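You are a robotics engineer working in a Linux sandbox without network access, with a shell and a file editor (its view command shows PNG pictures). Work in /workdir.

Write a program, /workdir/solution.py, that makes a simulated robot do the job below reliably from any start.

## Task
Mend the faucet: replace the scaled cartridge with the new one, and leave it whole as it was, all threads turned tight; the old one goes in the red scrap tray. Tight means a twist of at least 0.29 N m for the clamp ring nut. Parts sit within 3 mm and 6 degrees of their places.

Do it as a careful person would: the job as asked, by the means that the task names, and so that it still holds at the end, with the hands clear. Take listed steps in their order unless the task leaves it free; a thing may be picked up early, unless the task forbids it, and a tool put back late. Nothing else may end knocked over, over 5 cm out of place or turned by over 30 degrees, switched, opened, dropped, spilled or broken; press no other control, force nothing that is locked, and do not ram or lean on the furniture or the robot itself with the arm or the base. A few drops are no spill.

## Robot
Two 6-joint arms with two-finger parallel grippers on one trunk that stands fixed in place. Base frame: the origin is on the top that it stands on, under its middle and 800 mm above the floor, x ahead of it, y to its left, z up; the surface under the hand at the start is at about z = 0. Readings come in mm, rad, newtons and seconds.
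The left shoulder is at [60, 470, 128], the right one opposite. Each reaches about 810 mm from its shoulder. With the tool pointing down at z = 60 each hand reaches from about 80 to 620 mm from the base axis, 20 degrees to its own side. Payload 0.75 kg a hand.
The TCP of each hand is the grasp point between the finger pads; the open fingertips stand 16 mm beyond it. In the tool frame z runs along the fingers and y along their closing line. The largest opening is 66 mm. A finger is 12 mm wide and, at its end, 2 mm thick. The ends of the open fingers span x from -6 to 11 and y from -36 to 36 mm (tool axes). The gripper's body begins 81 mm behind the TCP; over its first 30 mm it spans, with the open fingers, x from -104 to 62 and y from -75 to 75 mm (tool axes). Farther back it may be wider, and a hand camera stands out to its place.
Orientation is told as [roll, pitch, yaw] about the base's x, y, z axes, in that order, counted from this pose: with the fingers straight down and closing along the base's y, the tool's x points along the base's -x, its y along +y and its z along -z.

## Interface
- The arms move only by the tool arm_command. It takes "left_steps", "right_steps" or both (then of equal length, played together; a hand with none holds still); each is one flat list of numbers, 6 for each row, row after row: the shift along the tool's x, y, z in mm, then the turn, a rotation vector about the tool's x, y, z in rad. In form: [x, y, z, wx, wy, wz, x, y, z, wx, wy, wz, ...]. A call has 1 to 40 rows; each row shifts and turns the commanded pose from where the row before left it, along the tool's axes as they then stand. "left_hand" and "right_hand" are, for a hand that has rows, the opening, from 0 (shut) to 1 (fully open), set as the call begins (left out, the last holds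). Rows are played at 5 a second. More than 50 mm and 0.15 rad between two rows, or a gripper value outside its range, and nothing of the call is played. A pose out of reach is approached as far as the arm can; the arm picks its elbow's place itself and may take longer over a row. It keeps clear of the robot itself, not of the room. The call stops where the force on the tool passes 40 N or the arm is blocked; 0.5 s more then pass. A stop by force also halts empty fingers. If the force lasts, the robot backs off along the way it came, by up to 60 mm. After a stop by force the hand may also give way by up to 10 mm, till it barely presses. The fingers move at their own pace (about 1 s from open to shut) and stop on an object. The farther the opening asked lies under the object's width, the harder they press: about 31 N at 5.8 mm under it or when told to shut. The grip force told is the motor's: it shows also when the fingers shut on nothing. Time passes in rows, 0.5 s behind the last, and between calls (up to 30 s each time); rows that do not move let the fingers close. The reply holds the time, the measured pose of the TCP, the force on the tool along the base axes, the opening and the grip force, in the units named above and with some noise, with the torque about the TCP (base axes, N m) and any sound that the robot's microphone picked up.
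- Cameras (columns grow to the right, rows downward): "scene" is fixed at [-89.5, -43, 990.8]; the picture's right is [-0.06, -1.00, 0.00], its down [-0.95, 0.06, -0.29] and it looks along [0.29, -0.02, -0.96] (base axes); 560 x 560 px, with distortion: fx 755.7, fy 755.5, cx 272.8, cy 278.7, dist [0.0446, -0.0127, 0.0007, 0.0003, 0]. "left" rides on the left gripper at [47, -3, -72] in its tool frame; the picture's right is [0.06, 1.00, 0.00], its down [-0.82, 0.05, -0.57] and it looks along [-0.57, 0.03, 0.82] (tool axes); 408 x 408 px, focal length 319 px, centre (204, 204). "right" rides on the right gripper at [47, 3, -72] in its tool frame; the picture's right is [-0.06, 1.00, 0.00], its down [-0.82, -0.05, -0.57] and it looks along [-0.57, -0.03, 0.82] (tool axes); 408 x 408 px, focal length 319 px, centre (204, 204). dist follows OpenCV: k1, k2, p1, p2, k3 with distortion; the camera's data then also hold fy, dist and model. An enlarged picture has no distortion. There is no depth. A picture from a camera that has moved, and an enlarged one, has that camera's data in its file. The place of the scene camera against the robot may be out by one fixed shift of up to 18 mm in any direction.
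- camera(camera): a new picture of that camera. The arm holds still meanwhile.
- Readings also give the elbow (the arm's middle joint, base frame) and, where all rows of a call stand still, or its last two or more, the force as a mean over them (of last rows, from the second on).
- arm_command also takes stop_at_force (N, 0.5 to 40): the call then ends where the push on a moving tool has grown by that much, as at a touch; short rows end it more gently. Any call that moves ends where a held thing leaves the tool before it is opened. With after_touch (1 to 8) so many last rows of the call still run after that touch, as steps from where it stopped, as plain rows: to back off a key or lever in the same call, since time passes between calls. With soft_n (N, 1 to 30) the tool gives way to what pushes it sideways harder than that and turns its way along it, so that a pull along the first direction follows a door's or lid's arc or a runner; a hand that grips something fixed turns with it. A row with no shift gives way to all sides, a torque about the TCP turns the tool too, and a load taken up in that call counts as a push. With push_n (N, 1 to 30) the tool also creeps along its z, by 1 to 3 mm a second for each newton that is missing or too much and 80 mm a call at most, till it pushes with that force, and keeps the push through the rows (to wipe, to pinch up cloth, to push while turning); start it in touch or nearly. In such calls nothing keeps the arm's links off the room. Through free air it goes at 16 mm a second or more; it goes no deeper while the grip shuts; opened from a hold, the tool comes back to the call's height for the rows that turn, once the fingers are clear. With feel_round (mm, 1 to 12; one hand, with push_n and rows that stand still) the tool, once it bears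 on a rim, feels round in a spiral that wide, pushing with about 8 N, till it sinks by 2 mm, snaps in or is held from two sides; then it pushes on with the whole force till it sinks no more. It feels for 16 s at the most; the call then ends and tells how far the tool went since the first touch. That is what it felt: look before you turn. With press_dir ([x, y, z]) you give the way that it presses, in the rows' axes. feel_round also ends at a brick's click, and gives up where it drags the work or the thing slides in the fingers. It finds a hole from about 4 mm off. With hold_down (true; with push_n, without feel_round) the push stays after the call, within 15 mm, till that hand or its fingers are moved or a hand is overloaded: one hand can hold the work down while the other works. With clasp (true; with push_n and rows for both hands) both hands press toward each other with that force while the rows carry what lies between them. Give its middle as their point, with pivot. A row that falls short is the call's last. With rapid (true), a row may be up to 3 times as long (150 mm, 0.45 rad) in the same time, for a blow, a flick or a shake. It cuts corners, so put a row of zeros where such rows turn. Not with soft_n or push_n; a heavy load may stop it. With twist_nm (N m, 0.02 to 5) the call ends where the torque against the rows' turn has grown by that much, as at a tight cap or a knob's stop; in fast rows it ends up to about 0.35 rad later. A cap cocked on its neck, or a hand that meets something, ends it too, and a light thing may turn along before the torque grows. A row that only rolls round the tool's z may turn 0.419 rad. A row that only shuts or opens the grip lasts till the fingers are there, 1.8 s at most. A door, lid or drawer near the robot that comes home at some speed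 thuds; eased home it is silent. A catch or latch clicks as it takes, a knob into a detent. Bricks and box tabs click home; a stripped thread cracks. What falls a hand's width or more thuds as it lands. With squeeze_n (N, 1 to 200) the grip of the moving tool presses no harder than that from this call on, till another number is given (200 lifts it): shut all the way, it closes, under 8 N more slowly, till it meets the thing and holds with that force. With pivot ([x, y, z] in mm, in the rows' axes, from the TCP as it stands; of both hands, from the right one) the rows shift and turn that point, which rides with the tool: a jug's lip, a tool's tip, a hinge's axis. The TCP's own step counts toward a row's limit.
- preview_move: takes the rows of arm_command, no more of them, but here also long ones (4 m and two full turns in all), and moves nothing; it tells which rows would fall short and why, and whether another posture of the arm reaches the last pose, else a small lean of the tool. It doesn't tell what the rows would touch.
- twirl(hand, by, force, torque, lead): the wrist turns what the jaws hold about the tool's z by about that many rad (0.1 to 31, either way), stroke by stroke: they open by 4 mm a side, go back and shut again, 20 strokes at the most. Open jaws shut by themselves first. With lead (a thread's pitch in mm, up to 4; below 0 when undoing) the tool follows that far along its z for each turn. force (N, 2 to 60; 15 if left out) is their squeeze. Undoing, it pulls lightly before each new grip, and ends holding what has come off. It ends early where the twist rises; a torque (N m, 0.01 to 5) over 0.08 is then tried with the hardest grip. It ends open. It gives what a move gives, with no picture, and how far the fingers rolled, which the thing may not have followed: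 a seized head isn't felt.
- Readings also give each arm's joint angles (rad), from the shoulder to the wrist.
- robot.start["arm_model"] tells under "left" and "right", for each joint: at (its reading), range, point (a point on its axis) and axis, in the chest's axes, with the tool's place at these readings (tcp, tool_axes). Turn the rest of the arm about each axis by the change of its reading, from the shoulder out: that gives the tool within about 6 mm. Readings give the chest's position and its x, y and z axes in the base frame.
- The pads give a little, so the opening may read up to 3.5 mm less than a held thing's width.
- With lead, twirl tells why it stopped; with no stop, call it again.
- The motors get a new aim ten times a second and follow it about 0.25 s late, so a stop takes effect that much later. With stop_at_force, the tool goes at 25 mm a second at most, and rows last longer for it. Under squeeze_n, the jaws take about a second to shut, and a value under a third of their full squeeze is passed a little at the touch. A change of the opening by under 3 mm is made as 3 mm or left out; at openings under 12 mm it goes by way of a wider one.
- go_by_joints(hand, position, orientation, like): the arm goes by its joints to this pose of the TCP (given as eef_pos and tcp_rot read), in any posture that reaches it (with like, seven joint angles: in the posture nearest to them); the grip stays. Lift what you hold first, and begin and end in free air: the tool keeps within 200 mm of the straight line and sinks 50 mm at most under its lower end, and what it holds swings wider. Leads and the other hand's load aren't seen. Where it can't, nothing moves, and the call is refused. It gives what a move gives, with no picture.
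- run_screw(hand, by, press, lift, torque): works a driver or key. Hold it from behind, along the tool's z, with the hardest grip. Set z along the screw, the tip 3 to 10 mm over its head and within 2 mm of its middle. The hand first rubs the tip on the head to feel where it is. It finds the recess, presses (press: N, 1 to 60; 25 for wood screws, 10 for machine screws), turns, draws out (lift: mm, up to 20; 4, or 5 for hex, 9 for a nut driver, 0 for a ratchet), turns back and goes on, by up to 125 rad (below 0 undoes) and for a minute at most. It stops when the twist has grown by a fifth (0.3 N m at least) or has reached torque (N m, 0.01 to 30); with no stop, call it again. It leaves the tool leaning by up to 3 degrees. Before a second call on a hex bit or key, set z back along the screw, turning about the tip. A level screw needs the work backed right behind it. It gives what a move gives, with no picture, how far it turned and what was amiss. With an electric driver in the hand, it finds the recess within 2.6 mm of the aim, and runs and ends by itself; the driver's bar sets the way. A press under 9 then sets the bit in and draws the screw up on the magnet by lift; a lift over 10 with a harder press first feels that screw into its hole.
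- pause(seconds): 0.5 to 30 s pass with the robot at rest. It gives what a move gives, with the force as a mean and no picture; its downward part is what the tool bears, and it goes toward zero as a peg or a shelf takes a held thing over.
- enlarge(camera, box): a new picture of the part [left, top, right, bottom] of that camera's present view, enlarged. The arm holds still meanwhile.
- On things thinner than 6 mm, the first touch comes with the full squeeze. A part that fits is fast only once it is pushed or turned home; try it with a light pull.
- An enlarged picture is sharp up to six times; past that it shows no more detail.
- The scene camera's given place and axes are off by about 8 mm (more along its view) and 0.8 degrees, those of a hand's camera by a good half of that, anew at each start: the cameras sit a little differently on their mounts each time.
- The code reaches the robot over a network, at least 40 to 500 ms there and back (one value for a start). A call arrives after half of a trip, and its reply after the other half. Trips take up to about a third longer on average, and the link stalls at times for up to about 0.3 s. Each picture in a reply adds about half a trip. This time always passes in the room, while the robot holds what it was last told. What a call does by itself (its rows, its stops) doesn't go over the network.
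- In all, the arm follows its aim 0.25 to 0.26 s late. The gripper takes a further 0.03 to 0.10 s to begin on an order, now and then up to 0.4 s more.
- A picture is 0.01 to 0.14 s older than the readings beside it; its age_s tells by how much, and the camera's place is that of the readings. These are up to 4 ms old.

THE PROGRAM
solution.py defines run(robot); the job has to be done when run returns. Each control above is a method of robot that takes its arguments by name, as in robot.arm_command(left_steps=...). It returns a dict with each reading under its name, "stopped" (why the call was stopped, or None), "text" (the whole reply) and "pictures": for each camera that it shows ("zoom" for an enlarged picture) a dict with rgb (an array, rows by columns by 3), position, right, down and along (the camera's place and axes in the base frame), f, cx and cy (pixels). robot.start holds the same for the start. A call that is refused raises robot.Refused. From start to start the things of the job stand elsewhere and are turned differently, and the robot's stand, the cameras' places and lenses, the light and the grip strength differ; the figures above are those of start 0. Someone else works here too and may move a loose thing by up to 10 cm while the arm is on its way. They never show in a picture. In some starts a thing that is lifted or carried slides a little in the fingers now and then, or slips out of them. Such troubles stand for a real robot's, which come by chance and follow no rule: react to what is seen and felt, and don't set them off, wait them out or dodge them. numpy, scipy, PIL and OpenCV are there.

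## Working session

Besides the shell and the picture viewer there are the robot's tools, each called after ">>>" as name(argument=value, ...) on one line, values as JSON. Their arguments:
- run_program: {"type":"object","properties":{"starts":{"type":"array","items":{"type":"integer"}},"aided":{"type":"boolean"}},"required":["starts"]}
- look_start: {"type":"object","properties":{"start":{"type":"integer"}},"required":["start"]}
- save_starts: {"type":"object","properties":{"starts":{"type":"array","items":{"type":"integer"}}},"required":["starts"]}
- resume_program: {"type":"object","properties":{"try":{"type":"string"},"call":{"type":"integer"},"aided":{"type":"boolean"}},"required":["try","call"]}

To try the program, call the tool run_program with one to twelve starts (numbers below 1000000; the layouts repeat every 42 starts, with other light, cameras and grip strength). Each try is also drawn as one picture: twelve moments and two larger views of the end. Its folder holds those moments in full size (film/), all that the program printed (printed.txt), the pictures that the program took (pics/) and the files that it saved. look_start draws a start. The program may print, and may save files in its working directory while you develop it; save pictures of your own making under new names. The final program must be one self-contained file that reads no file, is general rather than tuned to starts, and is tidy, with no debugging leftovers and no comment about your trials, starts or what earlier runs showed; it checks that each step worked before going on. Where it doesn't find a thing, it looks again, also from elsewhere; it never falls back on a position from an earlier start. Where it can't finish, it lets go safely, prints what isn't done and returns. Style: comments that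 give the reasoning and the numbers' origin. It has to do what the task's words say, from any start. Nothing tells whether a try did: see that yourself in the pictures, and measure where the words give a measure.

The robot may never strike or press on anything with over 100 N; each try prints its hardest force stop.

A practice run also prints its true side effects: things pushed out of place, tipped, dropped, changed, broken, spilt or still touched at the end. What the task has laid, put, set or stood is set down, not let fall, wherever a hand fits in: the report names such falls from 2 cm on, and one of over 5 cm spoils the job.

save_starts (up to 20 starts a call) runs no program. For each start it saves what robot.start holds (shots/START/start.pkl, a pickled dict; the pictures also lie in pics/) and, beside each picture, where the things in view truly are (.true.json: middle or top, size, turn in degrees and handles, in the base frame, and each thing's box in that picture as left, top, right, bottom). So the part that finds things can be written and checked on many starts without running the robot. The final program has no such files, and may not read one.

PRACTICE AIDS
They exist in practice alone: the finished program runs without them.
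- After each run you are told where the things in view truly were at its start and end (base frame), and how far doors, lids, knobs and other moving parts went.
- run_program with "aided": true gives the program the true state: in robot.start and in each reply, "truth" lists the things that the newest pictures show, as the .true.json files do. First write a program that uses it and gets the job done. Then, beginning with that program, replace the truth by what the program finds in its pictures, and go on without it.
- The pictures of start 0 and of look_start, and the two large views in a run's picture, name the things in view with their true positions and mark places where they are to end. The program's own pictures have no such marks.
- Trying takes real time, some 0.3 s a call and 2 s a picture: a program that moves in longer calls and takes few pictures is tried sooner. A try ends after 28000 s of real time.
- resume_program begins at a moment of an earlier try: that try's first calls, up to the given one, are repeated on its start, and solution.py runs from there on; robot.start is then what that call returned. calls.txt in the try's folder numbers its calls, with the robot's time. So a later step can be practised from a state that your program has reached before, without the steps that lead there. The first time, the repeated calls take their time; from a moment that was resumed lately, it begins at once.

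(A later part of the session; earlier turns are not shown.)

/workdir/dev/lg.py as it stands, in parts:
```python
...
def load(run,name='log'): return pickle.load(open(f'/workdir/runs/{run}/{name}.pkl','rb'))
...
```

```bash
cd /workdir && cat dev/harness.py dev/build.py dev/lg.py && cat dev/common.py
```

```text
# ---- development harness ----
import pickle, os, time
np.set_printoptions(precision=2, suppress=True, linewidth=200)
LOG = []
class Rec:
    def __init__(s, robot, n=0):
        s._r = robot; s.start = robot.start; s.Refused = robot.Refused; s.n = n; s.last = robot.start; s.truth = {}
    def __getattr__(s, name):
        if name.startswith('_'): raise AttributeError(name)
        f = getattr(s._r, name)
        def g(**k):
            s.n += 1
            r = f(**k)
            if 'clock' in r: s.last = r
            for t in r.get('truth') or []: s.truth[t['name']] = t
            LOG.append(dict(n=s.n, name=name, args=k, r={a: b for a, b in r.items()}))
            return r
        return g
    def __reduce__(s): return (dict, ())
def st(a, tag=''):
    r = a.robot.last; T = a.tool(); z = T[:3, 2]
    print(f"{a.robot.n:4d} {tag:10s} p{T[:3,3].round(1)} tilt{(z[:2]*57.3).round(1)} yaw {heading(T)*57.3:.1f} w {a.opening:.1f}/{a.squeeze:.0f} F{np.array(r[a.side+'_contact_force'])} M{a.moment} lag{((a.aim-a.q)*1000).round().astype(int)} {r['stopped'] or ''} {sound(r)}")
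def sound(r):
    return ' '.join(l for l in r['text'].split('\n') if 'sound' in l.lower() or 'heard' in l.lower())
def savelog(name='log.pkl'): pickle.dump(LOG, open(name, 'wb'))
import sys, types
def _register():
    m = types.ModuleType('lib'); m.__dict__.update(globals()); sys.modules['lib'] = m
    for v in list(globals().values()):
        if isinstance(v, type) and v.__module__ in ('<run_path>', 'solution'): v.__module__ = 'lib'
def restore(path, robot):
    _register()
    n, obj = pickle.load(open('/workdir/runs/' + path + '.pkl', 'rb'))
    rec = Rec(robot, n)
    return rec, obj
def checkpoint(name, robot, obj):
    _register()
    pickle.dump((robot.n, obj), open(name + '.pkl', 'wb')); print('checkpoint', name, 'after call', robot.n)
import sys,glob
src=''.join(open(f).read() for f in sorted(glob.glob('/workdir/dev/src/*.py')))
open('/workdir/dev/lib.py','w').write(src)
if len(sys.argv)>1: src+='\n'+''.join(open(f).read()+'\n' for f in sys.argv[1:])
open('/workdir/solution.py','w').write(src.rstrip()+'\n')
import sys,pickle; sys.path.insert(0,'/workdir/dev')
from lib import *
np.set_printoptions(precision=2,suppress=True,linewidth=200)
def load(run,name='log'): return pickle.load(open(f'/workdir/runs/{run}/{name}.pkl','rb'))
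def rot(o): return Rotation.from_euler('xyz',o).as_matrix()@TOOL_DOWN
def track(L,a,rnd=True):
    ch=a.chain; s=a.side; T=None; q=None; out=[]
    for l in L:
        r=l['r']; k=l['args']
        if l['name']=='go_by_joints' and k['hand']==s: T=pose(rot(k['orientation']),k['position'])
        elif l['name']=='arm_command' and s+'_steps' in k and T is not None:
            for row in np.reshape(k[s+'_steps'],(-1,6)): T=T@(pose(turn(np.radians(np.degrees(row[3:]).round(2))),row[:3].round(1)) if rnd else pose(turn(row[3:]),row[:3]))
        else: continue
        j=np.array(r[s+'_joint angles'])[JOINTS]; q=ch.inverse(pose(rot(r[s+'_tcp_rot']),r[s+'_eef_pos']),j)
        out.append(dict(n=l['n'],q=q,j=j,aim=ch.inverse(T,q),F=np.array(r[s+'_contact_force']),M=np.array(r[s+'_moment']),t=r['clock'],r=r))
    return out
if __name__=='__main__':
    L=load('010_start2'); a=load('010_start2','c0')[1][0]['left']
    O=track(L,a)
    for p,o in zip(O,O[1:]):
        i=lambda v:(v*1000).round().astype(int)
        print(o['n'],o['t'],'daim',i(o['aim']-p['aim']),'dq',i(o['q']-p['q']),'dj',i(o['j']-p['j']),'lag',i(o['aim']-o['q']),o['F'],a.chain.weight_torques(o['q'])[1:3])
def ortho(pic,z,x0,x1,y0,y1,s=4):
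    """top view: rows = -x (x up), cols = -y (y left)"""
    xs=np.arange(x1,x0,-1/s); ys=np.arange(y1,y0,-1/s)
    g=np.stack(np.meshgrid(xs,ys,[z],indexing='ij'),-1)[:,:,0]
    im=sample(pic.rgb,pic.project(g)); im=np.clip(im*1.6,0,255).astype(np.uint8)[...,::-1].copy()
    step=10 if x1-x0<150 else 50
    for x in range(int(np.ceil(x0/step))*step,int(x1)+1,step):
        r=int((x1-x)*s); cv2.line(im,(0,r),(6,r),(0,255,255)); cv2.putText(im,str(x),(8,r+4),0,0.35,(0,255,255))
    for y in range(int(np.ceil(y0/step))*step,int(y1)+1,step):
        c=int((y1-y)*s); cv2.line(im,(c,0),(c,6),(0,255,255)); cv2.putText(im,str(y),(c-12,18),0,0.35,(0,255,255))
    return im
def grid(ims,cols,out='/workdir/dev/a.png'):
    ims=list(ims); h=max(i.shape[0] for i in ims); w=max(i.shape[1] for i in ims)
    ims=[cv2.copyMakeBorder(i,0,h-i.shape[0],0,w-i.shape[1],cv2.BORDER_CONSTANT) for i in ims]
    while len(ims)%cols: ims.append(np.zeros_like(ims[0]))
    cv2.imwrite(out,np.vstack([np.hstack(ims[i:i+cols]) for i in range(0,len(ims),cols)]))
def snaps(run,tag=''):
    out=[]
    for l in load(run):
        if 'tag' in l and l['tag'].startswith(tag):
            p=Picture(list(l['r']['pictures'].values())[0]); p.pose=l['cam']; p.l=l; out.append(p)
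    return out
def overlay(pic,lines,scale=2,crop=None,gain=1.5):
    im=cv2.resize(np.clip(pic.rgb*gain,0,255).astype(np.uint8)[...,::-1],None,fx=scale,fy=scale,interpolation=cv2.INTER_CUBIC)
    for L in lines:
        for p in (pic.project(L)+0.5)*scale-0.5:
            if abs(p).max()<9000: cv2.circle(im,tuple(np.rint(p*8).astype(int)),6,(0,255,0),-1,cv2.LINE_AA,3)
    if crop is not None:
        c=(pic.project(crop[0])*scale).astype(int); h=crop[1]
        im=cv2.copyMakeBorder(im,h,h,h,h,cv2.BORDER_CONSTANT); c=np.clip(c,0,im.shape[0]-2*h); im=im[c[1]:c[1]+2*h,c[0]:c[0]+2*h]
    return im
def calibrate(arm, bench):
    arm.model = m = Calibration(arm.chain, arm.mount, bench)
    s = arm.sign; nat = -s*math.pi/2
    for x,y,z,yaw in [(0,70,215,0),(-20,30,205,0.9),(20,30,205,-0.9),(0,0,195,2.2),(0,0,195,-2.2),(60,130,150,0.3*s),(0,30,185,0)]:
        arm.move(down_pose(x,y*s,z,nat+yaw))
        m.add_rough(arm.view(WHOLE_FAUCET))
        if len(m.views)==3: m.find_fingers()
    m.refine((12,6)); m.find_fingers(); m.refine((4,3,3))
    print('x',m.x[:6]*1000,m.x[6:9],m.bench()[:3,3],m.misfit(),np.abs([v.slack for v in m.views]).max(0), [len(v.edges[0]) for v in m.views])
PAD=np.array([3.,0,0])
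def at(x,y,z,yaw,px=3.):
    G=down_pose(x,y,z,yaw); G[:3,3]-=G[:3,0]*px; return G
def snap(a,tag,zoom=None):
    p=a.robot.camera(camera=a.side)['pictures'][a.side] if zoom is None else a.robot.enlarge(camera=a.side,box=zoom)['pictures']['zoom']
    LOG[-1].update(tag=tag,q=a.q.copy(),cam=a.model.camera(a.q),tool=a.tool(),opening=a.opening,side=a.side)
    cv2.imwrite(f's{a.robot.n:03d}_{tag}.png',p['rgb'][...,::-1]); return p
def tr(robot,*names):
    for k,t in robot.truth.items():
        if any(n in k for n in names): print('   T',k,{a:b for a,b in t.items() if a not in('name','box')})
def pull(a,Fs,rise=12):
    q0=a.q.copy(); z0=a.tool()[2,3]
    up=np.sign(a.solve(shifted(a.tool(),z=5))-a.q)
    for F in Fs:
        a.way=up
        a.play([q0+a.lag(q0,up*[0,1,1,0,0,0])+a.give(UP*F)]); st(a,f'pull{F}')
        if a.tool()[2,3]>z0+rise: break
def press(a,Fs,sink=12,tag='push'):
    q0=a.q.copy(); z0=a.tool()[2,3]
    dn=np.sign(a.solve(shifted(a.tool(),z=-5))-a.q)
    for F in Fs:
        a.way=dn*[0,1,1,0,0,0]
        a.play([q0+a.lag(q0,a.way)+a.give(-UP*F)]*2); st(a,f'{tag}{F}')
        if a.tool()[2,3]<z0-sink: break
def relax(a):
    a.way=np.zeros(6); a.play([a.q+a.lag(a.q,a.way)]*2)
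def go(a,G,tag='go',settle=True):
    a.move(G)
    if settle: st(a,'  mv'); a.settle(G)
    st(a,tag)
def start_from(path,robot):
    robot,(arms,bench)=restore(path,robot)
    for x in arms.values(): x.robot=robot
    return robot,arms,bench
DEBUG=st
def spin(a,G0,yaw0,dyaw,rise=0.,extra=0.,step=0.13,px=3.,lift=0.):
    n=int(abs(dyaw)/step)+1; path=[]; q=a.q
    for k in range(1,n+1):
        G=at(G0[0],G0[1],G0[2]+rise*k/n,yaw0+dyaw*k/n,px); q=a.model.readings_for(G,q); path.append(q)
    a.follow(path,a.give(UP*lift))
```

```bash
cd /workdir && cat dev/fnd.py; ls shots | head -50; ls shots/2 shots/2/pics; cat shots/2/pics/000_scene.true.json | head -80; ls runs | tail -30
```

```text
from lg import *
import time
A=load('010_start2','c0')[1][0]['left']
def S(run):
    out=snaps(run)
    for p in out:
        if p.f>330: continue
        v=View(p,p.l['q'],p.l['opening'],[]); A.model.place(v)
    return {f"{p.l['n']}{p.l['tag']}":p for p in out}
P={}
for r in ('010','012','014','016','017','020','021','023'): P.update(S(r+'_start2'))
def show(th,p,T,size=300):
    pix=p.project(apply(T,th.points)); lo,hi=pix.min(0),pix.max(0); span=1.3*(hi-lo).max(); c=(lo+hi-span)/2; sc=size/span
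    g=c+np.stack(np.meshgrid(*[np.arange(size)]*2),-1)/sc
    im=sample(p.rgb,g); im=np.clip(im*110/max(40,im.mean()),0,255).astype(np.uint8)[...,::-1].copy()
    for a,b in zip(th.ends,th.ends[1:]): cv2.polylines(im,[cv2.convexHull(np.rint((pix[a:b]-c)*sc*16).astype(np.int32))],True,(0,255,0),1,cv2.LINE_AA,4)
    return im
XY=[[4,0,0,0,0,0],[0,4,0,0,0,0]]; YAW=[[0,0,0,0,0,.2]]; ALL=XY+[[0,0,4,0,0,0],[0,0,0,.06,0,0],[0,0,0,0,.06,0]]
new,old,nut,dome,handle=make_cartridge('new',COBALT),make_cartridge('old',PLAIN),make_nut(),make_dome(),make_handle()
CASES=[(new,(38.5,230.6,199*math.pi/180,9),['290new','291newzoom','296open','298grip','285bore','242old']),
 (old,(-51,128.5,0,9),['279oldpark','285bore','365on']),
 (nut,(109,141,0,9),['235nutpark','333nut','340open','290new','296open','285bore']),
 (dome,(111,61,0,9),['108domepark','444dome','235nutpark','113nut','290new','340open']),
 (handle,(110,-30,0,9),['53above','489handle','108domepark','113nut','235nutpark','494grip'])]
if __name__=='__main__':
    ims=[]
    for th,(x,y,yaw,z),names in CASES:
        for n in names:
            p=P[n]; t=time.time(); T,q=fit_pose(th,[(p,ground_of(p,[PLATE]+BODY))],flat_pose(x+2,y-2,yaw+.1,z),XY+([] if th.rounded else YAW))
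            print(th.name,n,T[:2,3],f'{heading(T)*57.3:.1f} q {q:.2f} t {time.time()-t:.2f}'); ims.append(show(th,p,T))
    grid(ims,6)
0
1
10
11
12
13
14
15
16
17
18
19
2
20
21
22
23
24
25
26
27
28
29
3
30
31
32
33
34
35
36
37
38
39
4
40
41
42
43
5
6
7
8
84
9
shots/2:
pics
start.pkl

shots/2/pics:
000_left.json
000_left.png
000_left.true.json
000_right.json
000_right.png
000_right.true.json
000_scene.json
000_scene.png
000_scene.true.json
{"time_s": 0.0, "things": [{"name": "new cartridge", "centre": [238.0, 282.0, 46.0], "size": [38.0, 35.0, 74.0], "yaw": 109.0, "tilt": 0, "foot_top_z": [9.0, 83.0], "box": [219, 214, 244, 258]}, {"name": "dome cover", "centre": [200.0, 50.0, 102.0], "size": [55.0, 55.0, 36.0], "yaw": -90.0, "tilt": 0, "foot_top_z": [84.0, 120.0], "box": [289, 296, 332, 339]}, {"name": "faucet handle", "centre": [200.0, 16.0, 136.0], "size": [103.0, 36.0, 27.0], "yaw": -90.0, "tilt": 0, "foot_top_z": [122.0, 149.0], "box": [297, 283, 365, 337]}, {"name": "scrap", "top": [300.0, -180.0, 13.0], "size": [104.0, 94.0], "yaw": -90.0}, {"name": "faucet body", "centre": [200.0, 22.0, 52.0], "size": [167.0, 100.0, 85.0], "yaw": -90.0, "tilt": 0, "foot_top_z": [9.0, 94.0], "box": [257, 323, 390, 427]}, {"name": "red scrap tray", "centre": [300.0, -180.0, 23.0], "size": [110.0, 100.0, 28.0], "yaw": -90.0, "tilt": 0, "foot_top_z": [9.0, 37.0], "box": [433, 373, 548, 485]}, {"name": "blue work board", "centre": [240.0, 40.0, 13.0], "size": [580.0, 270.0, 26.0], "yaw": -90.0, "tilt": 0, "foot_top_z": [0.0, 26.0], "box": [143, 199, 559, 569]}, {"name": "faucet leaflet", "centre": [483.0, 40.0, 133.0], "size": [420.0, 193.0, 265.0], "yaw": -90.0, "tilt": 0, "foot_top_z": [0.0, 265.0], "box": [317, 45, 562, 391]}, {"name": "measuring jug", "centre": [470.0, 370.0, 73.0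], "size": [173.0, 120.0, 145.0], "yaw": 140.0, "tilt": 0, "foot_top_z": [0.0, 145.0], "handles": [[408.0, 422.0, 80.0]], "box": [258, 79, 363, 186]}, {"name": "glass cleaner spray trigger", "centre": [463.0, 515.0, 225.0], "handles": [[456.0, 515.0, 220.0]], "moves": "turns", "axis": [0.0, -1.0, 0.0], "pivot": [467.0, 515.0, 248.0], "now": -0.0, "shut_open": [0.0, 20.0], "box": [246, 11, 256, 35]}, {"name": "new toilet roll", "centre": [510.0, -270.0, 57.0], "size": [110.0, 110.0, 114.0], "yaw": 0.0, "tilt": 0, "foot_top_z": [0.0, 114.0]}, {"name": "glass cleaner spray", "centre": [500.0, 515.0, 135.0], "size": [111.0, 58.0, 270.0], "yaw": 0.0, "tilt": 0, "foot_top_z": [0.0, 270.0], "box": [245, -4, 297, 136]}, {"name": "mug", "centre": [300.0, 570.0, 48.0], "size": [116.0, 78.0, 95.0], "yaw": 0.0, "tilt": 0, "foot_top_z": [0.0, 95.0], "handles": [[354.0, 570.0, 56.0]], "box": [128, 98, 191, 168]}]}002_start1
005_start0
006_start4
007_start11
007_start4
007_start46
008_start23
008_start25
008_start67
008_start77
009_start2
010_start2
011_start2
012_start2
013_start2
014_start2
015_start2
016_start2
017_start2
018_start2
019_start2
020_start2
021_start2
022_start2
023_start2
024_start0
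025_start0
```

View /workdir/start0/pics/000_scene.png

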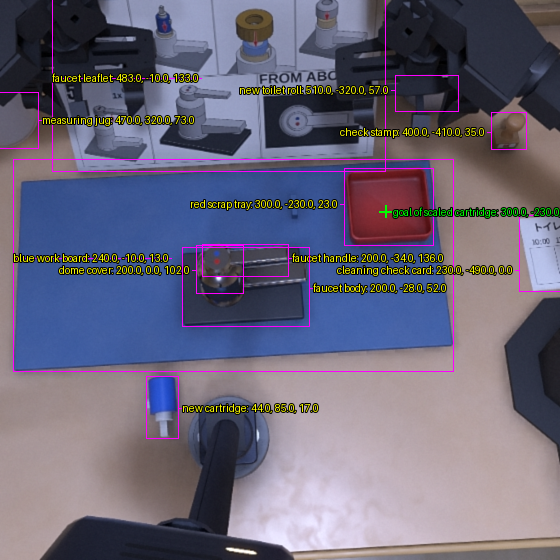

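```bash
cd /workdir && ls runs/025_start0 runs/025_start0/pics runs/023_start2 runs/023_start2/film | head -100; python3 - <<'E'
import json,glob
import numpy as np
for s in range(42):
    th=json.load(open(f'/workdir/shots/{s}/pics/000_scene.true.json'))['things']
    d={t['name']:t for t in th}
    for cam in ('left','right'):
        for t in json.load(open(f'/workdir/shots/{s}/pics/000_{cam}.true.json'))['things']: d.setdefault(t['name'],t)
    f=d.get('dome cover') or d.get('faucet body'); n=d.get('new cartridge')
    print(s, f and f['centre'][:2], f and f['yaw'], n and (n['centre'],n['yaw'],n['tilt']))
E
```

```text
runs/023_start2:
c17.pkl
c18.pkl
c19.pkl
c20.pkl
calls.txt
film
film.png
log.pkl
pics
printed.txt
s434_tight.png
s444_dome.png
s451_grip.png
s458_over.png
s481_on.png
s485_done.png
s489_handle.png
s494_grip.png
s500_over.png
s516_on.png
s520_done.png
solution.py

runs/023_start2/film:
00_529s.png
01_558s.png
02_558s.png
03_594s.png
04_625s.png
05_625s.png
06_659s.png
07_659s.png
08_694s.png
09_732s.png
10_732s.png
11_732s.png

runs/025_start0:
calls.txt
film
film.png
log.pkl
pics
printed.txt
solution.py

runs/025_start0/pics:
000_left.json
000_left.png
000_right.json
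000_right.png
000_scene.json
000_scene.png
006_right.json
006_right.png
008_right.json
008_right.png
011_right.json
011_right.png
015_right.json
015_right.png
017_right.json
017_right.png
0 [200.0, 0.0] -90.0 ([44.0, 85.0, 17.0], 93.0, 90)
1 [200.0, 50.0] -90.0 ([154.0, 287.0, 46.0], 20.0, 0)
2 [200.0, 50.0] -90.0 ([238.0, 282.0, 46.0], 109.0, 0)
3 [200.0, 50.0] -90.0 ([278.0, 223.0, 46.0], 90.0, 0)
4 [200.0, 0.0] -90.0 ([137.0, 108.0, 46.0], 108.0, 0)
5 [250.0, 0.0] -90.0 ([230.0, 191.0, 46.0], -106.0, 0)
6 [250.0, 0.0] -90.0 ([224.0, 230.0, 46.0], -175.0, 0)
7 [250.0, 0.0] -90.0 ([264.0, 160.0, 46.0], 19.0, 0)
8 [200.0, 50.0] -90.0 ([179.0, 168.0, 46.0], 49.0, 0)
9 [250.0, 50.0] -90.0 ([159.0, 211.0, 46.0], -167.0, 0)
10 [200.0, 50.0] -90.0 ([249.0, 144.0, 46.0], 105.0, 0)
11 [250.0, 100.0] -90.0 ([340.0, 166.0, 46.0], 139.0, 0)
12 [200.0, 50.0] -90.0 ([225.0, 257.0, 46.0], 92.0, 0)
13 [200.0, 50.0] -90.0 ([193.0, 170.0, 46.0], -127.0, 0)
14 [200.0, 50.0] -90.0 ([292.0, 131.0, 46.0], 25.0, 0)
15 [250.0, 100.0] -90.0 ([164.0, 332.0, 46.0], -38.0, 0)
16 [250.0, 0.0] -90.0 ([209.0, 204.0, 46.0], -93.0, 0)
17 [250.0, 100.0] -90.0 ([226.0, 199.0, 46.0], -9.0, 0)
18 [200.0, 50.0] -90.0 ([241.0, 197.0, 46.0], 58.0, 0)
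19 [200.0, 50.0] -90.0 ([128.0, 292.0, 46.0], -95.0, 0)
20 [250.0, 50.0] -90.0 ([181.0, 283.0, 46.0], 33.0, 0)
21 [200.0, 50.0] -90.0 ([286.0, 33.0, 46.0], -102.0, 0)
22 [200.0, 50.0] -90.0 ([171.0, 255.0, 46.0], 135.0, 0)
23 [200.0, 0.0] -90.0 ([273.0, 184.0, 46.0], 77.0, 0)
24 [200.0, 50.0] -90.0 ([119.0, 191.0, 46.0], -18.0, 0)
25 [200.0, 0.0] -90.0 ([155.0, 200.0, 46.0], 125.0, 0)
26 [250.0, 100.0] -90.0 ([340.0, 119.0, 46.0], 168.0, 0)
27 [250.0, 50.0] -90.0 ([277.0, 187.0, 46.0], -34.0, 0)
28 [200.0, 0.0] -90.0 ([60.0, 51.0, 18.0], 71.0, 90)
29 [250.0, 50.0] -90.0 ([94.0, 78.0, 17.0], -90.0, 90)
30 [250.0, -50.0] -90.0 ([263.0, 45.0, 46.0], -13.0, 0)
31 [250.0, 100.0] -90.0 ([265.0, 220.0, 46.0], 96.0, 0)
32 [200.0, 50.0] -90.0 ([126.0, 256.0, 46.0], -163.0, 0)
33 [200.0, -50.0] -90.0 ([56.0, 55.0, 16.0], 75.0, 90)
34 [250.0, -50.0] -90.0 ([253.0, 144.0, 46.0], -159.0, 0)
35 [200.0, 0.0] -90.0 ([288.0, 38.0, 46.0], 113.0, 0)
36 [250.0, 50.0] -90.0 ([279.0, 251.0, 46.0], -40.0, 0)
37 [200.0, 50.0] -90.0 ([169.0, 167.0, 46.0], -165.0, 0)
38 [250.0, 100.0] -90.0 ([254.0, 340.0, 46.0], 47.0, 0)
39 [200.0, 50.0] -90.0 ([136.0, 163.0, 46.0], -12.0, 0)
40 [250.0, -50.0] -90.0 ([257.0, 72.0, 46.0], 24.0, 0)
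41 [250.0, 0.0] -90.0 ([301.0, 211.0, 46.0], -98.0, 0)
```

```bash
cd /workdir && for r in 013 014 015 021 022 023; do echo "== $r"; awk '/^def run/{p=1} p' runs/${r}_start2/solution.py | head -60; done
```

```text
== 013
def run(robot):
    robot,arms,bench=start_from('010_start2/c0',robot)
    a=arms['left']; nat=-math.pi/2; R=[]
    try:
        a.move(at(0,0,180,nat)); relax(a); relax(a); a0=a.aim.copy()
        for j in (4,3):
            for d in list(range(0,30,2))+list(range(30,-10,-2))+list(range(-10,30,2))+list(range(30,-1,-2)):
                a.play([a0+np.eye(6)[j]*d/1000]*2); r=robot.last
                R.append((j,d,a.q-a0,np.array(r['left_joint angles'])[JOINTS]-a0,np.array(r['left_moment'])))
        pickle.dump(R,open('R.pkl','wb'))
    finally: savelog()
== 014
def run(robot):
    robot,arms,bench=start_from('012_start2/c4',robot)
    a=arms['left']; nat=-math.pi/2
    try:
        a.slide(at(0,-1,130,nat),15); go(a,at(0,0,175,nat),settle=False); snap(a,'lifted')
        go(a,at(110,60,175,nat),settle=False); go(a,at(110,60,40,nat),settle=False)
        a.slide(at(110,60,20,nat),3); relax(a); a.grip(66); st(a,'open'); go(a,at(110,60,85,nat),settle=False); snap(a,'domepark'); tr(robot,'dome')
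        go(a,at(110,60,170,nat),settle=False)
        for x,y,z,yaw in [(0,60,140,nat),(0,0,160,0),(0,0,160,nat)]:
            go(a,at(x,y,z,yaw),settle=False); snap(a,'nut')
        y0=nat-1.2
        go(a,at(0,0,160,y0),settle=False); go(a,at(0,0,107,y0)); snap(a,'open')
        checkpoint('c5',robot,(arms,bench))
        a.grip(0); st(a,'grip'); snap(a,'grip')
        for k in range(12):
            a.play([a.aim+np.eye(6)[5]*0.02]*2); st(a,'roll')
        snap(a,'rolled'); tr(robot,'nut','body')
        checkpoint('c6',robot,(arms,bench))
    finally: savelog()
== 015
def run(robot):
    robot,arms,bench=start_from('014_start2/c6',robot)
    a=arms['left']; nat=-math.pi/2
    try:
        c=apply(a.tool(),PAD); print(c)
        total=0.23; yaw=heading(a.tool()); zg=a.tool()[2,3]
        for stroke in range(4):
            while a.q[5]<2.1:
                z=a.tool()[2,3]
                spin(a,(0,0,z+0.5),yaw,0.7,lift=2.0); yaw+=0.7; total+=0.7; st(a,f'{total:.2f}')
                if a.tool()[2,3]>zg+9: break
            snap(a,'stroke'); t=robot.truth['clamp ring nut']; print('   nut',t['centre'],t['yaw'],t['tilt'],t['foot_top_z'])
            if a.tool()[2,3]>zg+9: break
            checkpoint(f'c7_{stroke}',robot,(arms,bench))
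            relax(a); a.grip(60); z=a.tool()[2,3]
            spin(a,(0,0,z),yaw,-4.9,step=0.3); yaw-=4.9; go(a,at(0,0,z,yaw)); a.grip(0); st(a,'grip'); zg=a.tool()[2,3]
        checkpoint('c7',robot,(arms,bench))
    finally: savelog()
== 021
def run(robot):
    robot,arms,bench=start_from('020_start2/c12',robot)
    a=arms['left']; nat=-math.pi/2; a.learned[:]=0
    try:
        c=np.array([109,141.])
        go(a,at(0,0,175,-nat),settle=False); go(a,at(*c,110,nat),settle=False); snap(a,'nut'); tr(robot,'nut')
        go(a,at(*c,60,nat)); go(a,at(*c,29,nat)); snap(a,'open'); a.grip(0); st(a,'grip'); snap(a,'grip'); tr(robot,'nut')
        go(a,at(*c,175,nat),settle=False); go(a,at(0,0,175,1.5),settle=False); go(a,at(0,0,162,1.5)); snap(a,'over'); tr(robot,'nut')
        checkpoint('c13',robot,(arms,bench))
        print(a.slide(at(0,0,100,1.5),2,5)); snap(a,'on'); tr(robot,'nut')
        checkpoint('c14',robot,(arms,bench))
        z=a.tool()[2,3]
        for k in range(10):
            spin(a,[0,0,z-0.12*k],1.5-0.5*k,-0.5,-0.12,lift=-3); st(a,'spin')
        snap(a,'spun'); tr(robot,'nut')
        checkpoint('c15',robot,(arms,bench))
    finally: savelog()
== 022
def run(robot):
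    robot,arms,bench=start_from('021_start2/c15',robot)
    a=arms['left']; nat=-math.pi/2; a.learned[:]=0
    def regrip(z,y0,y1):
        relax(a); a.grip(60); spin(a,[0,0,z],y0,y1-y0); a.settle(at(0,0,z,y1)); a.grip(0); st(a,'regrip')
    try:
        z=107.5
        for s in range(2):
            regrip(z,-3.5,1.5); z=a.tool()[2,3]
            spin(a,[0,0,z],1.5,-5,-1.2,lift=-2); st(a,'spin'); tr(robot,'nut'); z=106.5
        regrip(z,-3.5,1.5); z=a.tool()[2,3]
        checkpoint('c16',robot,(arms,bench))
        y=1.5
        for k in range(40):
            d=-0.25 if a.moment[2]<0.22 else -0.04
            spin(a,[0,0,z],y,d,0,lift=-1); y+=d; st(a,'spin')
            if a.moment[2]>0.22: tr(robot,'nut','body')
            if a.moment[2]>1.2 or y<-3.5: break
    finally: savelog()
== 023
def run(robot):
    robot,arms,bench=start_from('022_start2/c16',robot)
    a=arms['left']; nat=-math.pi/2; a.learned[:]=0
    try:
        z=a.tool()[2,3]; y=1.5
        spin(a,[0,0,z],y,-3.9,-0.9,lift=-1); y-=3.9; z-=.9; st(a,'spin')
        for k in range(40):
            d=-0.03
            spin(a,[0,0,z],y,d,0,lift=-1); y+=d; m=a.moment[2]; a.read(robot.pause(seconds=0.5)); print(m,a.moment[2],(a.aim-a.q)[5]*1000,heading(a.tool())*57.3)
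            if a.moment[2]>0.56 or y<-3.5: break
        relax(a); a.grip(66); st(a,'open'); go(a,at(0,0,165,y),settle=False); snap(a,'tight'); tr(robot,'nut','body')
        checkpoint('c17',robot,(arms,bench))
        c=np.array([111,61.])
        go(a,at(*c,165,nat),settle=False); go(a,at(*c,70,nat)); snap(a,'dome'); go(a,at(*c,30,nat)); a.grip(0); st(a,'grip'); snap(a,'grip'); tr(robot,'dome')
        go(a,at(*c,175,nat),settle=False); go(a,at(0,0,175,nat),settle=False); go(a,at(0,0,165,nat)); snap(a,'over'); tr(robot,'dome')
        checkpoint('c18',robot,(arms,bench))
        print(a.slide(at(0,0,98,nat),14,5)); snap(a,'on'); tr(robot,'dome')
        relax(a); a.grip(66); st(a,'open'); go(a,at(0,0,165,nat),settle=False); snap(a,'done'); tr(robot,'dome','body')
        checkpoint('c19',robot,(arms,bench))
        c=np.array([110,-30.])
        go(a,at(*c,165,nat),settle=False); go(a,at(*c,70,nat)); snap(a,'handle'); tr(robot,'handle'); go(a,at(*c,29,nat)); a.grip(0); st(a,'grip'); snap(a,'grip'); tr(robot,'handle')
        go(a,at(*c,175,nat),settle=False); go(a,at(0,0,175,nat),settle=False); go(a,at(0,0,162,nat)); snap(a,'over'); tr(robot,'handle')
        checkpoint('c20',robot,(arms,bench))
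        print(a.slide(at(0,0,132,nat),14,3)); snap(a,'on'); tr(robot,'handle')
        relax(a); a.grip(66); st(a,'open'); go(a,at(0,0,190,nat),settle=False); snap(a,'done'); tr(robot,'dome','body','handle')
    finally: savelog()
```

```bash
cd /workdir && cut -c1-150 runs/014_start2/printed.txt | head -60; echo ...; cut -c1-150 runs/022_start2/printed.txt | tail -60; python3 -c "
import pickle
s=pickle.load(open('shots/2/start.pkl','rb')); print(s['arm_model']['left']); print([k for k in s])"
```

```text
  88 slide0     p[ -0.4  -4.8 119.3] tilt[ 0.2 -0.3] yaw -89.6 w 53.5/32 F[-1.2  1.7 -4.5] M[-0.11 -0.03  0.15] lag[ -2 -19 -24   3   5 -14]  
  89 slide0     p[ -0.6  -4.  122. ] tilt[0.1 0. ] yaw -89.7 w 53.5/33 F[ 0.4 -0.1 -4.8] M[-0.04 -0.04  0.09] lag[ -2 -22 -29   2   7 -12]  
  90 slide0     p[ -0.3  -4.3 124. ] tilt[0.1 0. ] yaw -89.7 w 53.5/33 F[-0.4 -1.  -4.8] M[-0.09 -0.06  0.03] lag[ -1 -24 -28   2   8 -12]  
  91 slide0     p[ -0.4  -4.2 124.9] tilt[0.1 0. ] yaw -89.7 w 53.5/33 F[ 0.3 -0.7 -4.3] M[-0.12 -0.01  0.08] lag[ -1 -24 -31   2  12 -12]  
  92 slide0     p[ -0.5  -4.2 127.5] tilt[0.1 0. ] yaw -89.6 w 53.5/33 F[-0.3 -1.5 -4.8] M[-0.11  0.    0.06] lag[ -1 -23 -28   2   7 -13]  
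  93 slide0     p[ -0.4  -4.  129.6] tilt[0.1 0.1] yaw -89.7 w 53.5/33 F[-0.6 -0.2 -5.3] M[-0.09 -0.05  0.04] lag[ -1 -23 -27   3   6 -11]  
  94 go         p[ -0.3  -4.3 174.3] tilt[-0.1  0.3] yaw -90.0 w 53.5/33 F[ 0.   0.3 -4.3] M[-0.06 -0.09  0.09] lag[ -1 -31 -17   1  -2 -12]  
  96 go         p[111.8  56.5 175.6] tilt[0.1 0. ] yaw -89.6 w 53.5/33 F[-6.   6.6 -3.9] M[-0.01 -0.11  0.14] lag[ -3  -6 -15   3   0 -17]  
  97 go         p[109.6  59.9  40.5] tilt[-0.1  0.3] yaw -90.2 w 53.5/33 F[-0.1 -1.9  3.2] M[0.11 0.05 0.08] lag[ -1   1 -11   3  -6  -8]  
  98 slide0     p[110.2  58.5  37.8] tilt[ 0.1 -0.2] yaw -90.2 w 53.5/33 F[ 1.  -0.9  2.5] M[ 0.13  0.02 -0.14] lag[  3   4 -16  -1   4   3]  
  99 slide0     p[110.4  58.   35.3] tilt[ 0.2 -0.2] yaw -90.2 w 53.5/34 F[ 0.3 -1.1  2.8] M[ 0.09  0.01 -0.09] lag[  2   3 -14   1   4   2]  
 100 slide0     p[110.7  57.5  32.3] tilt[ 0.1 -0.2] yaw -90.1 w 53.5/33 F[ 0.5 -0.3  2.8] M[ 0.1   0.01 -0.11] lag[  2   1 -11   0   3   1]  
 101 slide0     p[110.2  58.2  29. ] tilt[ 0.1 -0.1] yaw -90.1 w 53.5/33 F[0.  1.  4.8] M[ 0.05 -0.04 -0.11] lag[  2   1 -13   0   3   2]  
 102 slide0     p[110.2  58.1  28.9] tilt[ 0.  -0.2] yaw -90.1 w 53.5/33 F[-0.1  0.3 11.1] M[ 0.12 -0.12 -0.09] lag[  3   7 -11  -2  -4   4]  
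 103 slide2     p[110.2  58.1  28.9] tilt[ 0.1 -0.2] yaw -90.1 w 53.5/33 F[-2.9  4.4 11.5] M[ 0.05 -0.13 -0.14] lag[ 2 13 -8 -2 -3  1]  
 104 slide3     p[110.3  58.   28.8] tilt[ 0.1 -0.1] yaw -90.1 w 53.5/33 F[-4.2  4.2 15. ] M[-0.23 -0.11 -0.02] lag[ 2 16 -2 -2 -5  0]  
 106 open       p[109.9  58.4  27.6] tilt[ 0.1 -0.2] yaw -90.0 w 65.5/0 F[ 3.4 -6.  -0.1] M[ 0.09  0.04 -0.1 ] lag[  0 -14 -15  -2   7   0]  
 107 go         p[110.   58.7  83.2] tilt[0.2 0.1] yaw -89.4 w 65.5/0 F[ 0.1  1.4 -4.1] M[-0.07 -0.08 -0.08] lag[  1 -23 -31   3  11  -7]  
   T dome cover {'centre': [311.0, 111.0, 27.0], 'size': [55.0, 55.0, 36.0], 'yaw': -90.0, 'tilt': 0, 'foot_top_z': [9.0, 45.0]}
 109 go         p[111.   57.4 170.6] tilt[ 0.1 -0.1] yaw -90.0 w 65.5/0 F[-0.3  0.5 -4. ] M[-0.07 -0.12  0.11] lag[  2 -23 -24   0   6  -9]  
 110 go         p[ -1.6  56.  141.1] tilt[ 0.3 -0.1] yaw -90.1 w 65.5/0 F[ 4.3 -8.3  1.5] M[ 0.11  0.02 -0.09] lag[ -2 -20  -7   3  -2  -2]  
 112 go         p[  3.1   0.8 160.1] tilt[-0.1  0.2] yaw 0.2 w 65.5/0 F[-2.6  9.4 -2.8] M[ 0.04  0.06 -0.08] lag[  4  -2 -23   0   1  -1]  
 114 go         p[  0.5  -2.6 160.5] tilt[0.  0.5] yaw -89.8 w 65.5/0 F[-1.   5.1 -1.9] M[-0.01  0.01  0.09] lag[  3  -6 -16   3  -7 -16]  
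 116 go         p[ -0.6  -1.6 159.2] tilt[ 0.2 -0.1] yaw -158.6 w 65.5/0 F[  5.2 -11.2   2.6] M[ 0.14 -0.03  0.08] lag[  6 -26  -6   2   1 -13]  
 117   mv       p[ -0.8  -0.8 107.4] tilt[0.2 0.1] yaw -158.9 w 65.5/0 F[ 0.8 -0.8  4.4] M[0.12 0.   0.01] lag[  5  -3  -4   4  -5 -10]  
 121 go         p[ -2.5  -1.2 107.2] tilt[-0.3 -0.1] yaw -158.9 w 65.5/0 F[ 2.6 -4.5  1. ] M[ 0.1  -0.05 -0.03] lag[  3 -15  -8   7  -1  -6]  
checkpoint c5 after call 122
 123 grip       p[ -3.   -1.2 107.2] tilt[-0.4 -0.1] yaw -158.9 w 48.0/32 F[ 2.1 -5.1  1.2] M[ 0.26 -0.06 -0.05] lag[  3 -15  -9   6   0  -7]  
 125 roll       p[ -3.   -1.2 107.1] tilt[-0.4 -0.1] yaw -158.5 w 48.0/33 F[ 3.2 -6.6  1.2] M[ 0.51  0.11 -0.32] lag[  3 -15  -9   6   1   7]  
 126 roll       p[ -2.9  -1.3 107.1] tilt[-0.4 -0.1] yaw -157.2 w 48.0/33 F[ 4.1 -7.2  1.8] M[ 0.52  0.12 -0.31] lag[  3 -15  -9   5   1   4]  
 127 roll       p[ -2.9  -1.3 107.1] tilt[-0.4 -0.2] yaw -156.2 w 48.0/32 F[ 2.7 -4.7  0.8] M[ 0.52  0.11 -0.29] lag[  3 -14 -10   5   2   7]  
 128 roll       p[ -2.9  -1.3 107.1] tilt[-0.4 -0.2] yaw -155.0 w 48.0/33 F[ 3.7 -6.9  1.6] M[ 0.55  0.12 -0.25] lag[  3 -14 -10   5   2   6]  
 129 roll       p[ -2.9  -1.4 107.1] tilt[-0.4 -0.2] yaw -153.9 w 48.0/33 F[ 4.1 -6.9  2.4] M[ 0.48  0.09 -0.22] lag[  3 -14 -10   5   3   7]  
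 130 roll       p[ -2.9  -1.4 107.1] tilt[-0.3 -0.2] yaw -152.6 w 48.0/33 F[ 3.6 -6.7  2.2] M[ 0.52  0.11 -0.25] lag[  3 -14 -10   6   2   4]  
 131 roll       p[ -2.8  -1.5 107.1] tilt[-0.4 -0.3] yaw -151.6 w 48.0/33 F[ 1.1 -0.8 -1. ] M[ 0.16 -0.17 -0.22] lag[  3 -13 -11   4   5   7]  
 132 roll       p[ -2.8  -1.5 107.1] tilt[-0.4 -0.3] yaw -150.0 w 48.0/33 F[ 0.3  1.  -0.6] M[-0.24  0.08 -0.15] lag[  4 -13 -11   4   5   0]  
 133 roll       p[ -2.8  -1.6 107.1] tilt[-0.3 -0.2] yaw -149.2 w 48.0/33 F[ 1.7 -4.9 -0.2] M[-0.14 -0.1  -0.15] lag[  3 -14  -9   5   3   5]  
 134 roll       p[ -2.8  -1.6 107.1] tilt[-0.4 -0.2] yaw -148.1 w 48.0/33 F[-1.3  4.9  0. ] M[-0.5  -0.19 -0.15] lag[  3 -15  -9   5   2   7]  
 135 roll       p[ -2.7  -1.6 107.1] tilt[-0.4 -0.3] yaw -146.8 w 48.0/32 F[-0.2  1.3  0.5] M[-0.5  -0.16 -0.14] lag[  3 -14 -10   4   4   4]  
 136 roll       p[ -2.7  -1.7 107. ] tilt[-0.4 -0.3] yaw -145.7 w 48.0/33 F[ 1.2  1.7 -0.2] M[-0.28 -0.12 -0.11] lag[  4 -15  -9   4   3   6]  
   T clamp ring nut {'centre': [200.0, 50.0, 98.0], 'size': [49.0, 49.0, 22.0], 'yaw': -77.0, 'tilt': 0, 'foot_top_z': [87.0, 109.0]}
   T faucet body {'centre': [200.0, 21.0, 52.0], 'size': [167.0, 100.0, 85.0], 'yaw': -90.0, 'tilt': 0, 'foot_top_z': [9.0, 94.0]}
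checkpoint c6 after call 137
...
   T clamp ring nut {'centre': [200.0, 50.0, 98.0], 'size': [49.0, 49.0, 22.0], 'yaw': -170.0, 'tilt': 0, 'foot_top_z': [87.0, 109.0]}
   T faucet body {'centre': [200.0, 21.0, 52.0], 'size': [167.0, 100.0, 85.0], 'yaw': -90.0, 'tilt': 0, 'foot_top_z': [9.0, 94.0]}
 423 spin       p[ -2.4  -1.7 103.8] tilt[-0.   0.1] yaw -147.4 w 48.0/32 F[ 2.9 -6.4  0.1] M[ 0.03 -0.17  0.49] lag[  5 -25   2   2  -1 -14]  
   T clamp ring nut {'centre': [200.0, 50.0, 98.0], 'size': [49.0, 49.0, 22.0], 'yaw': -172.0, 'tilt': 0, 'foot_top_z': [87.0, 109.0]}
   T faucet body {'centre': [200.0, 21.0, 52.0], 'size': [167.0, 100.0, 85.0], 'yaw': -90.0, 'tilt': 0, 'foot_top_z': [9.0, 94.0]}
 424 spin       p[ -2.3  -1.5 103.8] tilt[-0.1  0.1] yaw -149.4 w 48.0/32 F[ 2.  -8.   0.4] M[0.05 0.09 0.45] lag[  5 -24   1   1   4 -18]  
   T clamp ring nut {'centre': [200.0, 50.0, 98.0], 'size': [49.0, 49.0, 22.0], 'yaw': -173.0, 'tilt': 0, 'foot_top_z': [87.0, 109.0]}
   T faucet body {'centre': [200.0, 21.0, 52.0], 'size': [167.0, 100.0, 85.0], 'yaw': -90.0, 'tilt': 0, 'foot_top_z': [9.0, 94.0]}
 425 spin       p[ -2.   -1.2 103.8] tilt[0.  0.1] yaw -151.4 w 48.0/32 F[  4.3 -10.6   0.8] M[0.22 0.09 0.53] lag[  5 -24   1   3   4 -23]  
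   T clamp ring nut {'centre': [200.0, 50.0, 98.0], 'size': [49.0, 49.0, 22.0], 'yaw': -174.0, 'tilt': 0, 'foot_top_z': [87.0, 109.0]}
   T faucet body {'centre': [200.0, 21.0, 52.0], 'size': [167.0, 100.0, 85.0], 'yaw': -90.0, 'tilt': 0, 'foot_top_z': [9.0, 94.0]}
 426 spin       p[ -2.   -1.3 103.6] tilt[-0.1  0.1] yaw -153.4 w 48.0/31 F[ 2.5 -9.3 -0.5] M[0.15 0.09 0.69] lag[  6 -25   2   1   5 -26]  
   T clamp ring nut {'centre': [200.0, 50.0, 98.0], 'size': [49.0, 49.0, 22.0], 'yaw': -175.0, 'tilt': 0, 'foot_top_z': [87.0, 109.0]}
   T faucet body {'centre': [200.0, 21.0, 52.0], 'size': [167.0, 100.0, 85.0], 'yaw': -90.0, 'tilt': 0, 'foot_top_z': [9.0, 94.0]}
 427 spin       p[ -1.7  -1.  103.6] tilt[-0.   0.2] yaw -155.6 w 48.0/31 F[ 4.  -8.2  0.3] M[0.26 0.07 0.69] lag[  6 -26   3   3   3 -29]  
   T clamp ring nut {'centre': [200.0, 50.0, 98.0], 'size': [49.0, 49.0, 22.0], 'yaw': -177.0, 'tilt': 0, 'foot_top_z': [87.0, 109.0]}
   T faucet body {'centre': [200.0, 21.0, 52.0], 'size': [167.0, 100.0, 85.0], 'yaw': -90.0, 'tilt': 0, 'foot_top_z': [9.0, 94.0]}
 428 spin       p[ -1.1  -0.5 104.1] tilt[-0.1  0. ] yaw -157.8 w 48.0/32 F[ 4.1 -9.4  1.9] M[ 0.31 -0.06  0.76] lag[ 10 -24   1   0   4 -26]  
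   T clamp ring nut {'centre': [200.0, 50.0, 98.0], 'size': [49.0, 49.0, 22.0], 'yaw': -178.0, 'tilt': 0, 'foot_top_z': [87.0, 109.0]}
   T faucet body {'centre': [200.0, 21.0, 52.0], 'size': [167.0, 100.0, 85.0], 'yaw': -90.0, 'tilt': 0, 'foot_top_z': [9.0, 94.0]}
 429 spin       p[ -0.4  -0.2 103.7] tilt[-0.   0.1] yaw -160.1 w 48.2/32 F[ 1.7 -5.9  0.1] M[0.22 0.03 0.74] lag[ 10 -25   1  -4   4 -26]  
   T clamp ring nut {'centre': [200.0, 50.0, 98.0], 'size': [49.0, 49.0, 22.0], 'yaw': -178.0, 'tilt': 0, 'foot_top_z': [87.0, 109.0]}
   T faucet body {'centre': [200.0, 21.0, 52.0], 'size': [167.0, 100.0, 85.0], 'yaw': -90.0, 'tilt': 0, 'foot_top_z': [9.0, 94.0]}
 430 spin       p[  0.5   0.4 103.8] tilt[0.1 0.2] yaw -162.5 w 48.2/32 F[ 2.9 -6.5  0.3] M[0.19 0.06 0.66] lag[ 12 -25   2  -2   3 -23]  
   T clamp ring nut {'centre': [200.0, 50.0, 98.0], 'size': [49.0, 49.0, 22.0], 'yaw': -178.0, 'tilt': 0, 'foot_top_z': [87.0, 109.0]}
   T faucet body {'centre': [200.0, 21.0, 52.0], 'size': [167.0, 100.0, 85.0], 'yaw': -90.0, 'tilt': 0, 'foot_top_z': [9.0, 94.0]}
 431 spin       p[  1.1   0.4 103.9] tilt[0.1 0.1] yaw -164.5 w 48.5/33 F[  5.4 -11.    0.9] M[ 0.3  -0.04  0.6 ] lag[ 13 -25   2   5   4 -27]  
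   T clamp ring nut {'centre': [200.0, 50.0, 98.0], 'size': [49.0, 49.0, 22.0], 'yaw': -178.0, 'tilt': 0, 'foot_top_z': [87.0, 109.0]}
   T faucet body {'centre': [200.0, 21.0, 52.0], 'size': [167.0, 100.0, 85.0], 'yaw': -90.0, 'tilt': 0, 'foot_top_z': [9.0, 94.0]}
 432 spin       p[  2.    0.7 103.5] tilt[ 0.3 -0.2] yaw -166.7 w 48.5/33 F[  6.  -12.4   1.7] M[0.31 0.02 0.55] lag[ 14 -22  -4   5  13 -28]  
   T clamp ring nut {'centre': [200.0, 50.0, 98.0], 'size': [49.0, 49.0, 22.0], 'yaw': -179.0, 'tilt': 0, 'foot_top_z': [87.0, 109.0]}
   T faucet body {'centre': [200.0, 21.0, 52.0], 'size': [167.0, 100.0, 85.0], 'yaw': -90.0, 'tilt': 0, 'foot_top_z': [9.0, 94.0]}
 433 spin       p[  3.    0.5 103.5] tilt[ 0.4 -0.3] yaw -170.0 w 48.0/32 F[ 1.2  1.9 -9.2] M[-0.07 -0.1   0.33] lag[ 16 -22 -21   6  15  -8]  
   T clamp ring nut {'centre': [200.0, 50.0, 98.0], 'size': [49.0, 49.0, 22.0], 'yaw': -179.0, 'tilt': 0, 'foot_top_z': [87.0, 109.0]}
   T faucet body {'centre': [200.0, 21.0, 52.0], 'size': [167.0, 100.0, 85.0], 'yaw': -90.0, 'tilt': 0, 'foot_top_z': [9.0, 94.0]}
 434 spin       p[  3.6   0.3 103.7] tilt[ 0.5 -0.3] yaw -171.8 w 47.8/31 F[ 2.7 -3.4 -8.1] M[0.33 0.01 0.41] lag[ 16 -23 -19   8  15 -18]  
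   T clamp ring nut {'centre': [200.0, 50.0, 98.0], 'size': [49.0, 49.0, 22.0], 'yaw': -179.0, 'tilt': 0, 'foot_top_z': [87.0, 109.0]}
   T faucet body {'centre': [200.0, 21.0, 52.0], 'size': [167.0, 100.0, 85.0], 'yaw': -90.0, 'tilt': 0, 'foot_top_z': [9.0, 94.0]}
 435 spin       p[  3.4  -0.  103.8] tilt[ 0.3 -0.4] yaw -174.0 w 47.8/31 F[ 3.8 -3.3 -7.5] M[0.19 0.   0.49] lag[ 17 -24 -17   6  14 -18]  
   T clamp ring nut {'centre': [199.0, 49.0, 98.0], 'size': [49.0, 49.0, 22.0], 'yaw': 180.0, 'tilt': 0, 'foot_top_z': [87.0, 109.0]}
   T faucet body {'centre': [198.0, 21.0, 52.0], 'size': [167.0, 100.0, 85.0], 'yaw': -91.0, 'tilt': 0, 'foot_top_z': [9.0, 94.0]}
 436 spin       p[  3.6   0.1 103.9] tilt[ 0.4 -0.3] yaw -176.1 w 47.8/31 F[ 2.1 -0.9 -9.8] M[-0.03  0.02  0.56] lag[ 16 -25 -16   8  13 -23]  
   T clamp ring nut {'centre': [199.0, 49.0, 98.0], 'size': [49.0, 49.0, 22.0], 'yaw': 179.0, 'tilt': 0, 'foot_top_z': [87.0, 109.0]}
   T faucet body {'centre': [198.0, 21.0, 52.0], 'size': [167.0, 100.0, 85.0], 'yaw': -92.0, 'tilt': 0, 'foot_top_z': [9.0, 94.0]}
 437 spin       p[  2.8  -0.8 104.2] tilt[ 0.4 -0.4] yaw -178.7 w 47.8/31 F[  0.9   2.6 -12.4] M[-0.28 -0.11  0.46] lag[ 14 -26 -13   7  12 -19]  
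   T clamp ring nut {'centre': [198.0, 49.0, 98.0], 'size': [49.0, 49.0, 22.0], 'yaw': 178.0, 'tilt': 0, 'foot_top_z': [87.0, 109.0]}
   T faucet body {'centre': [196.0, 21.0, 52.0], 'size': [167.0, 100.0, 85.0], 'yaw': -93.0, 'tilt': 0, 'foot_top_z': [9.0, 94.0]}
 438 spin       p[  3.3  -0.9 104.1] tilt[ 0.4 -0.4] yaw 179.3 w 47.8/30 F[  7.1 -16.7   0.4] M[ 0.44 -0.04  0.54] lag[ 15 -27   6   6  12 -22]  
   T clamp ring nut {'centre': [197.0, 49.0, 98.0], 'size': [49.0, 49.0, 22.0], 'yaw': 177.0, 'tilt': 0, 'foot_top_z': [87.0, 109.0]}
   T faucet body {'centre': [195.0, 21.0, 52.0], 'size': [167.0, 100.0, 85.0], 'yaw': -94.0, 'tilt': 0, 'foot_top_z': [9.0, 94.0]}
 439 spin       p[  3.8  -0.8 104.1] tilt[ 0.5 -0.5] yaw 177.4 w 47.8/31 F[  7.8 -14.1  -1. ] M[ 0.17 -0.04  0.61] lag[ 16 -26   5   8  16 -29]  
   T clamp ring nut {'centre': [197.0, 49.0, 98.0], 'size': [49.0, 49.0, 22.0], 'yaw': 177.0, 'tilt': 0, 'foot_top_z': [87.0, 109.0]}
   T faucet body {'centre': [195.0, 21.0, 52.0], 'size': [167.0, 100.0, 85.0], 'yaw': -94.0, 'tilt': 0, 'foot_top_z': [9.0, 94.0]}
 440 spin       p[  2.5  -1.3 104.1] tilt[ 0.3 -0.7] yaw 174.5 w 47.5/30 F[  5.2 -10.8  -0.1] M[ 0.17 -0.05  0.43] lag[ 15 -26   5   3  17 -19]  
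   T clamp ring nut {'centre': [195.0, 49.0, 98.0], 'size': [49.0, 49.0, 22.0], 'yaw': 175.0, 'tilt': 0, 'foot_top_z': [87.0, 109.0]}
   T faucet body {'centre': [193.0, 20.0, 52.0], 'size': [167.0, 100.0, 85.0], 'yaw': -96.0, 'tilt': 0, 'foot_top_z': [9.0, 94.0]}
 441 spin       p[  3.   -2.2 103.8] tilt[ 0.4 -0.9] yaw 171.6 w 47.0/28 F[  6.9 -17.6   0.3] M[0.24 0.09 0.21] lag[ 15 -27   5   2  22  -8]  
 442 spin       p[  3.8  -3.4 104. ] tilt[ 0.6 -1.4] yaw 157.9 w 44.0/27 F[  6.1 -15.4   0.3] M[-0.04 -0.22  0.41] lag[ 14 -27   6   4  30 -20]  
   T clamp ring nut {'centre': [192.0, 51.0, 98.0], 'size': [49.0, 49.0, 22.0], 'yaw': 172.0, 'tilt': 0, 'foot_top_z': [87.0, 109.0]}
   T faucet body {'centre': [188.0, 23.0, 52.0], 'size': [167.0, 100.0, 85.0], 'yaw': -99.0, 'tilt': 0, 'foot_top_z': [9.0, 94.0]}
{'at': [0.86708, 0.06946, 0.0, 1.34652, -0.00157, 1.7462, 0.86219], 'range': [[-3.05433, 3.05433], [-1.81514, 1.22173], [0.0, 0.0], [0.03491, 3.10669], [-3.05433, 3.05433], [-1.8326, 2.19911], [-3.05433, 3.05433]], 'point': [[60.0, 470.0, -48.0], [60.0, 470.0, 0.0], [60.0, 470.0, 0.0], [111.9, 408.8, 295.2], [239.8, 258.2, 326.0], [303.7, 182.8, 341.4], [302.4, 184.6, 236.7]], 'axis': [[0.0, 0.0, -1.0], [0.7625, 0.647, 0.0], [0.0, 0.0, 0.0], [0.7625, 0.647, 0.0], [-0.6393, 0.7534, -0.1542], [0.7623, 0.6472, 0.0015], [0.0122, -0.0167, 0.9998]], 'slides': [False, False, False, False, False, False, False], 'tcp': [301.3, 186.2, 141.7], 'tool_axes': [[-0.9999, 0.0038, 0.0114], [0.004, 0.9999, 0.0166], [-0.0114, 0.0167, -0.9998]]}
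['stopped', 'text', 'clock', 'left_eef_pos', 'left_tcp_rot', 'left_contact_force', 'left_moment', 'left_width', 'left_finger_force', 'left_joint angles', 'left_elbow', 'right_eef_pos', 'right_tcp_rot', 'right_contact_force', 'right_moment', 'right_width', 'right_finger_force', 'right_joint angles', 'right_elbow', 'chest position', 'chest axes', 'pictures', 'arm_model']
```

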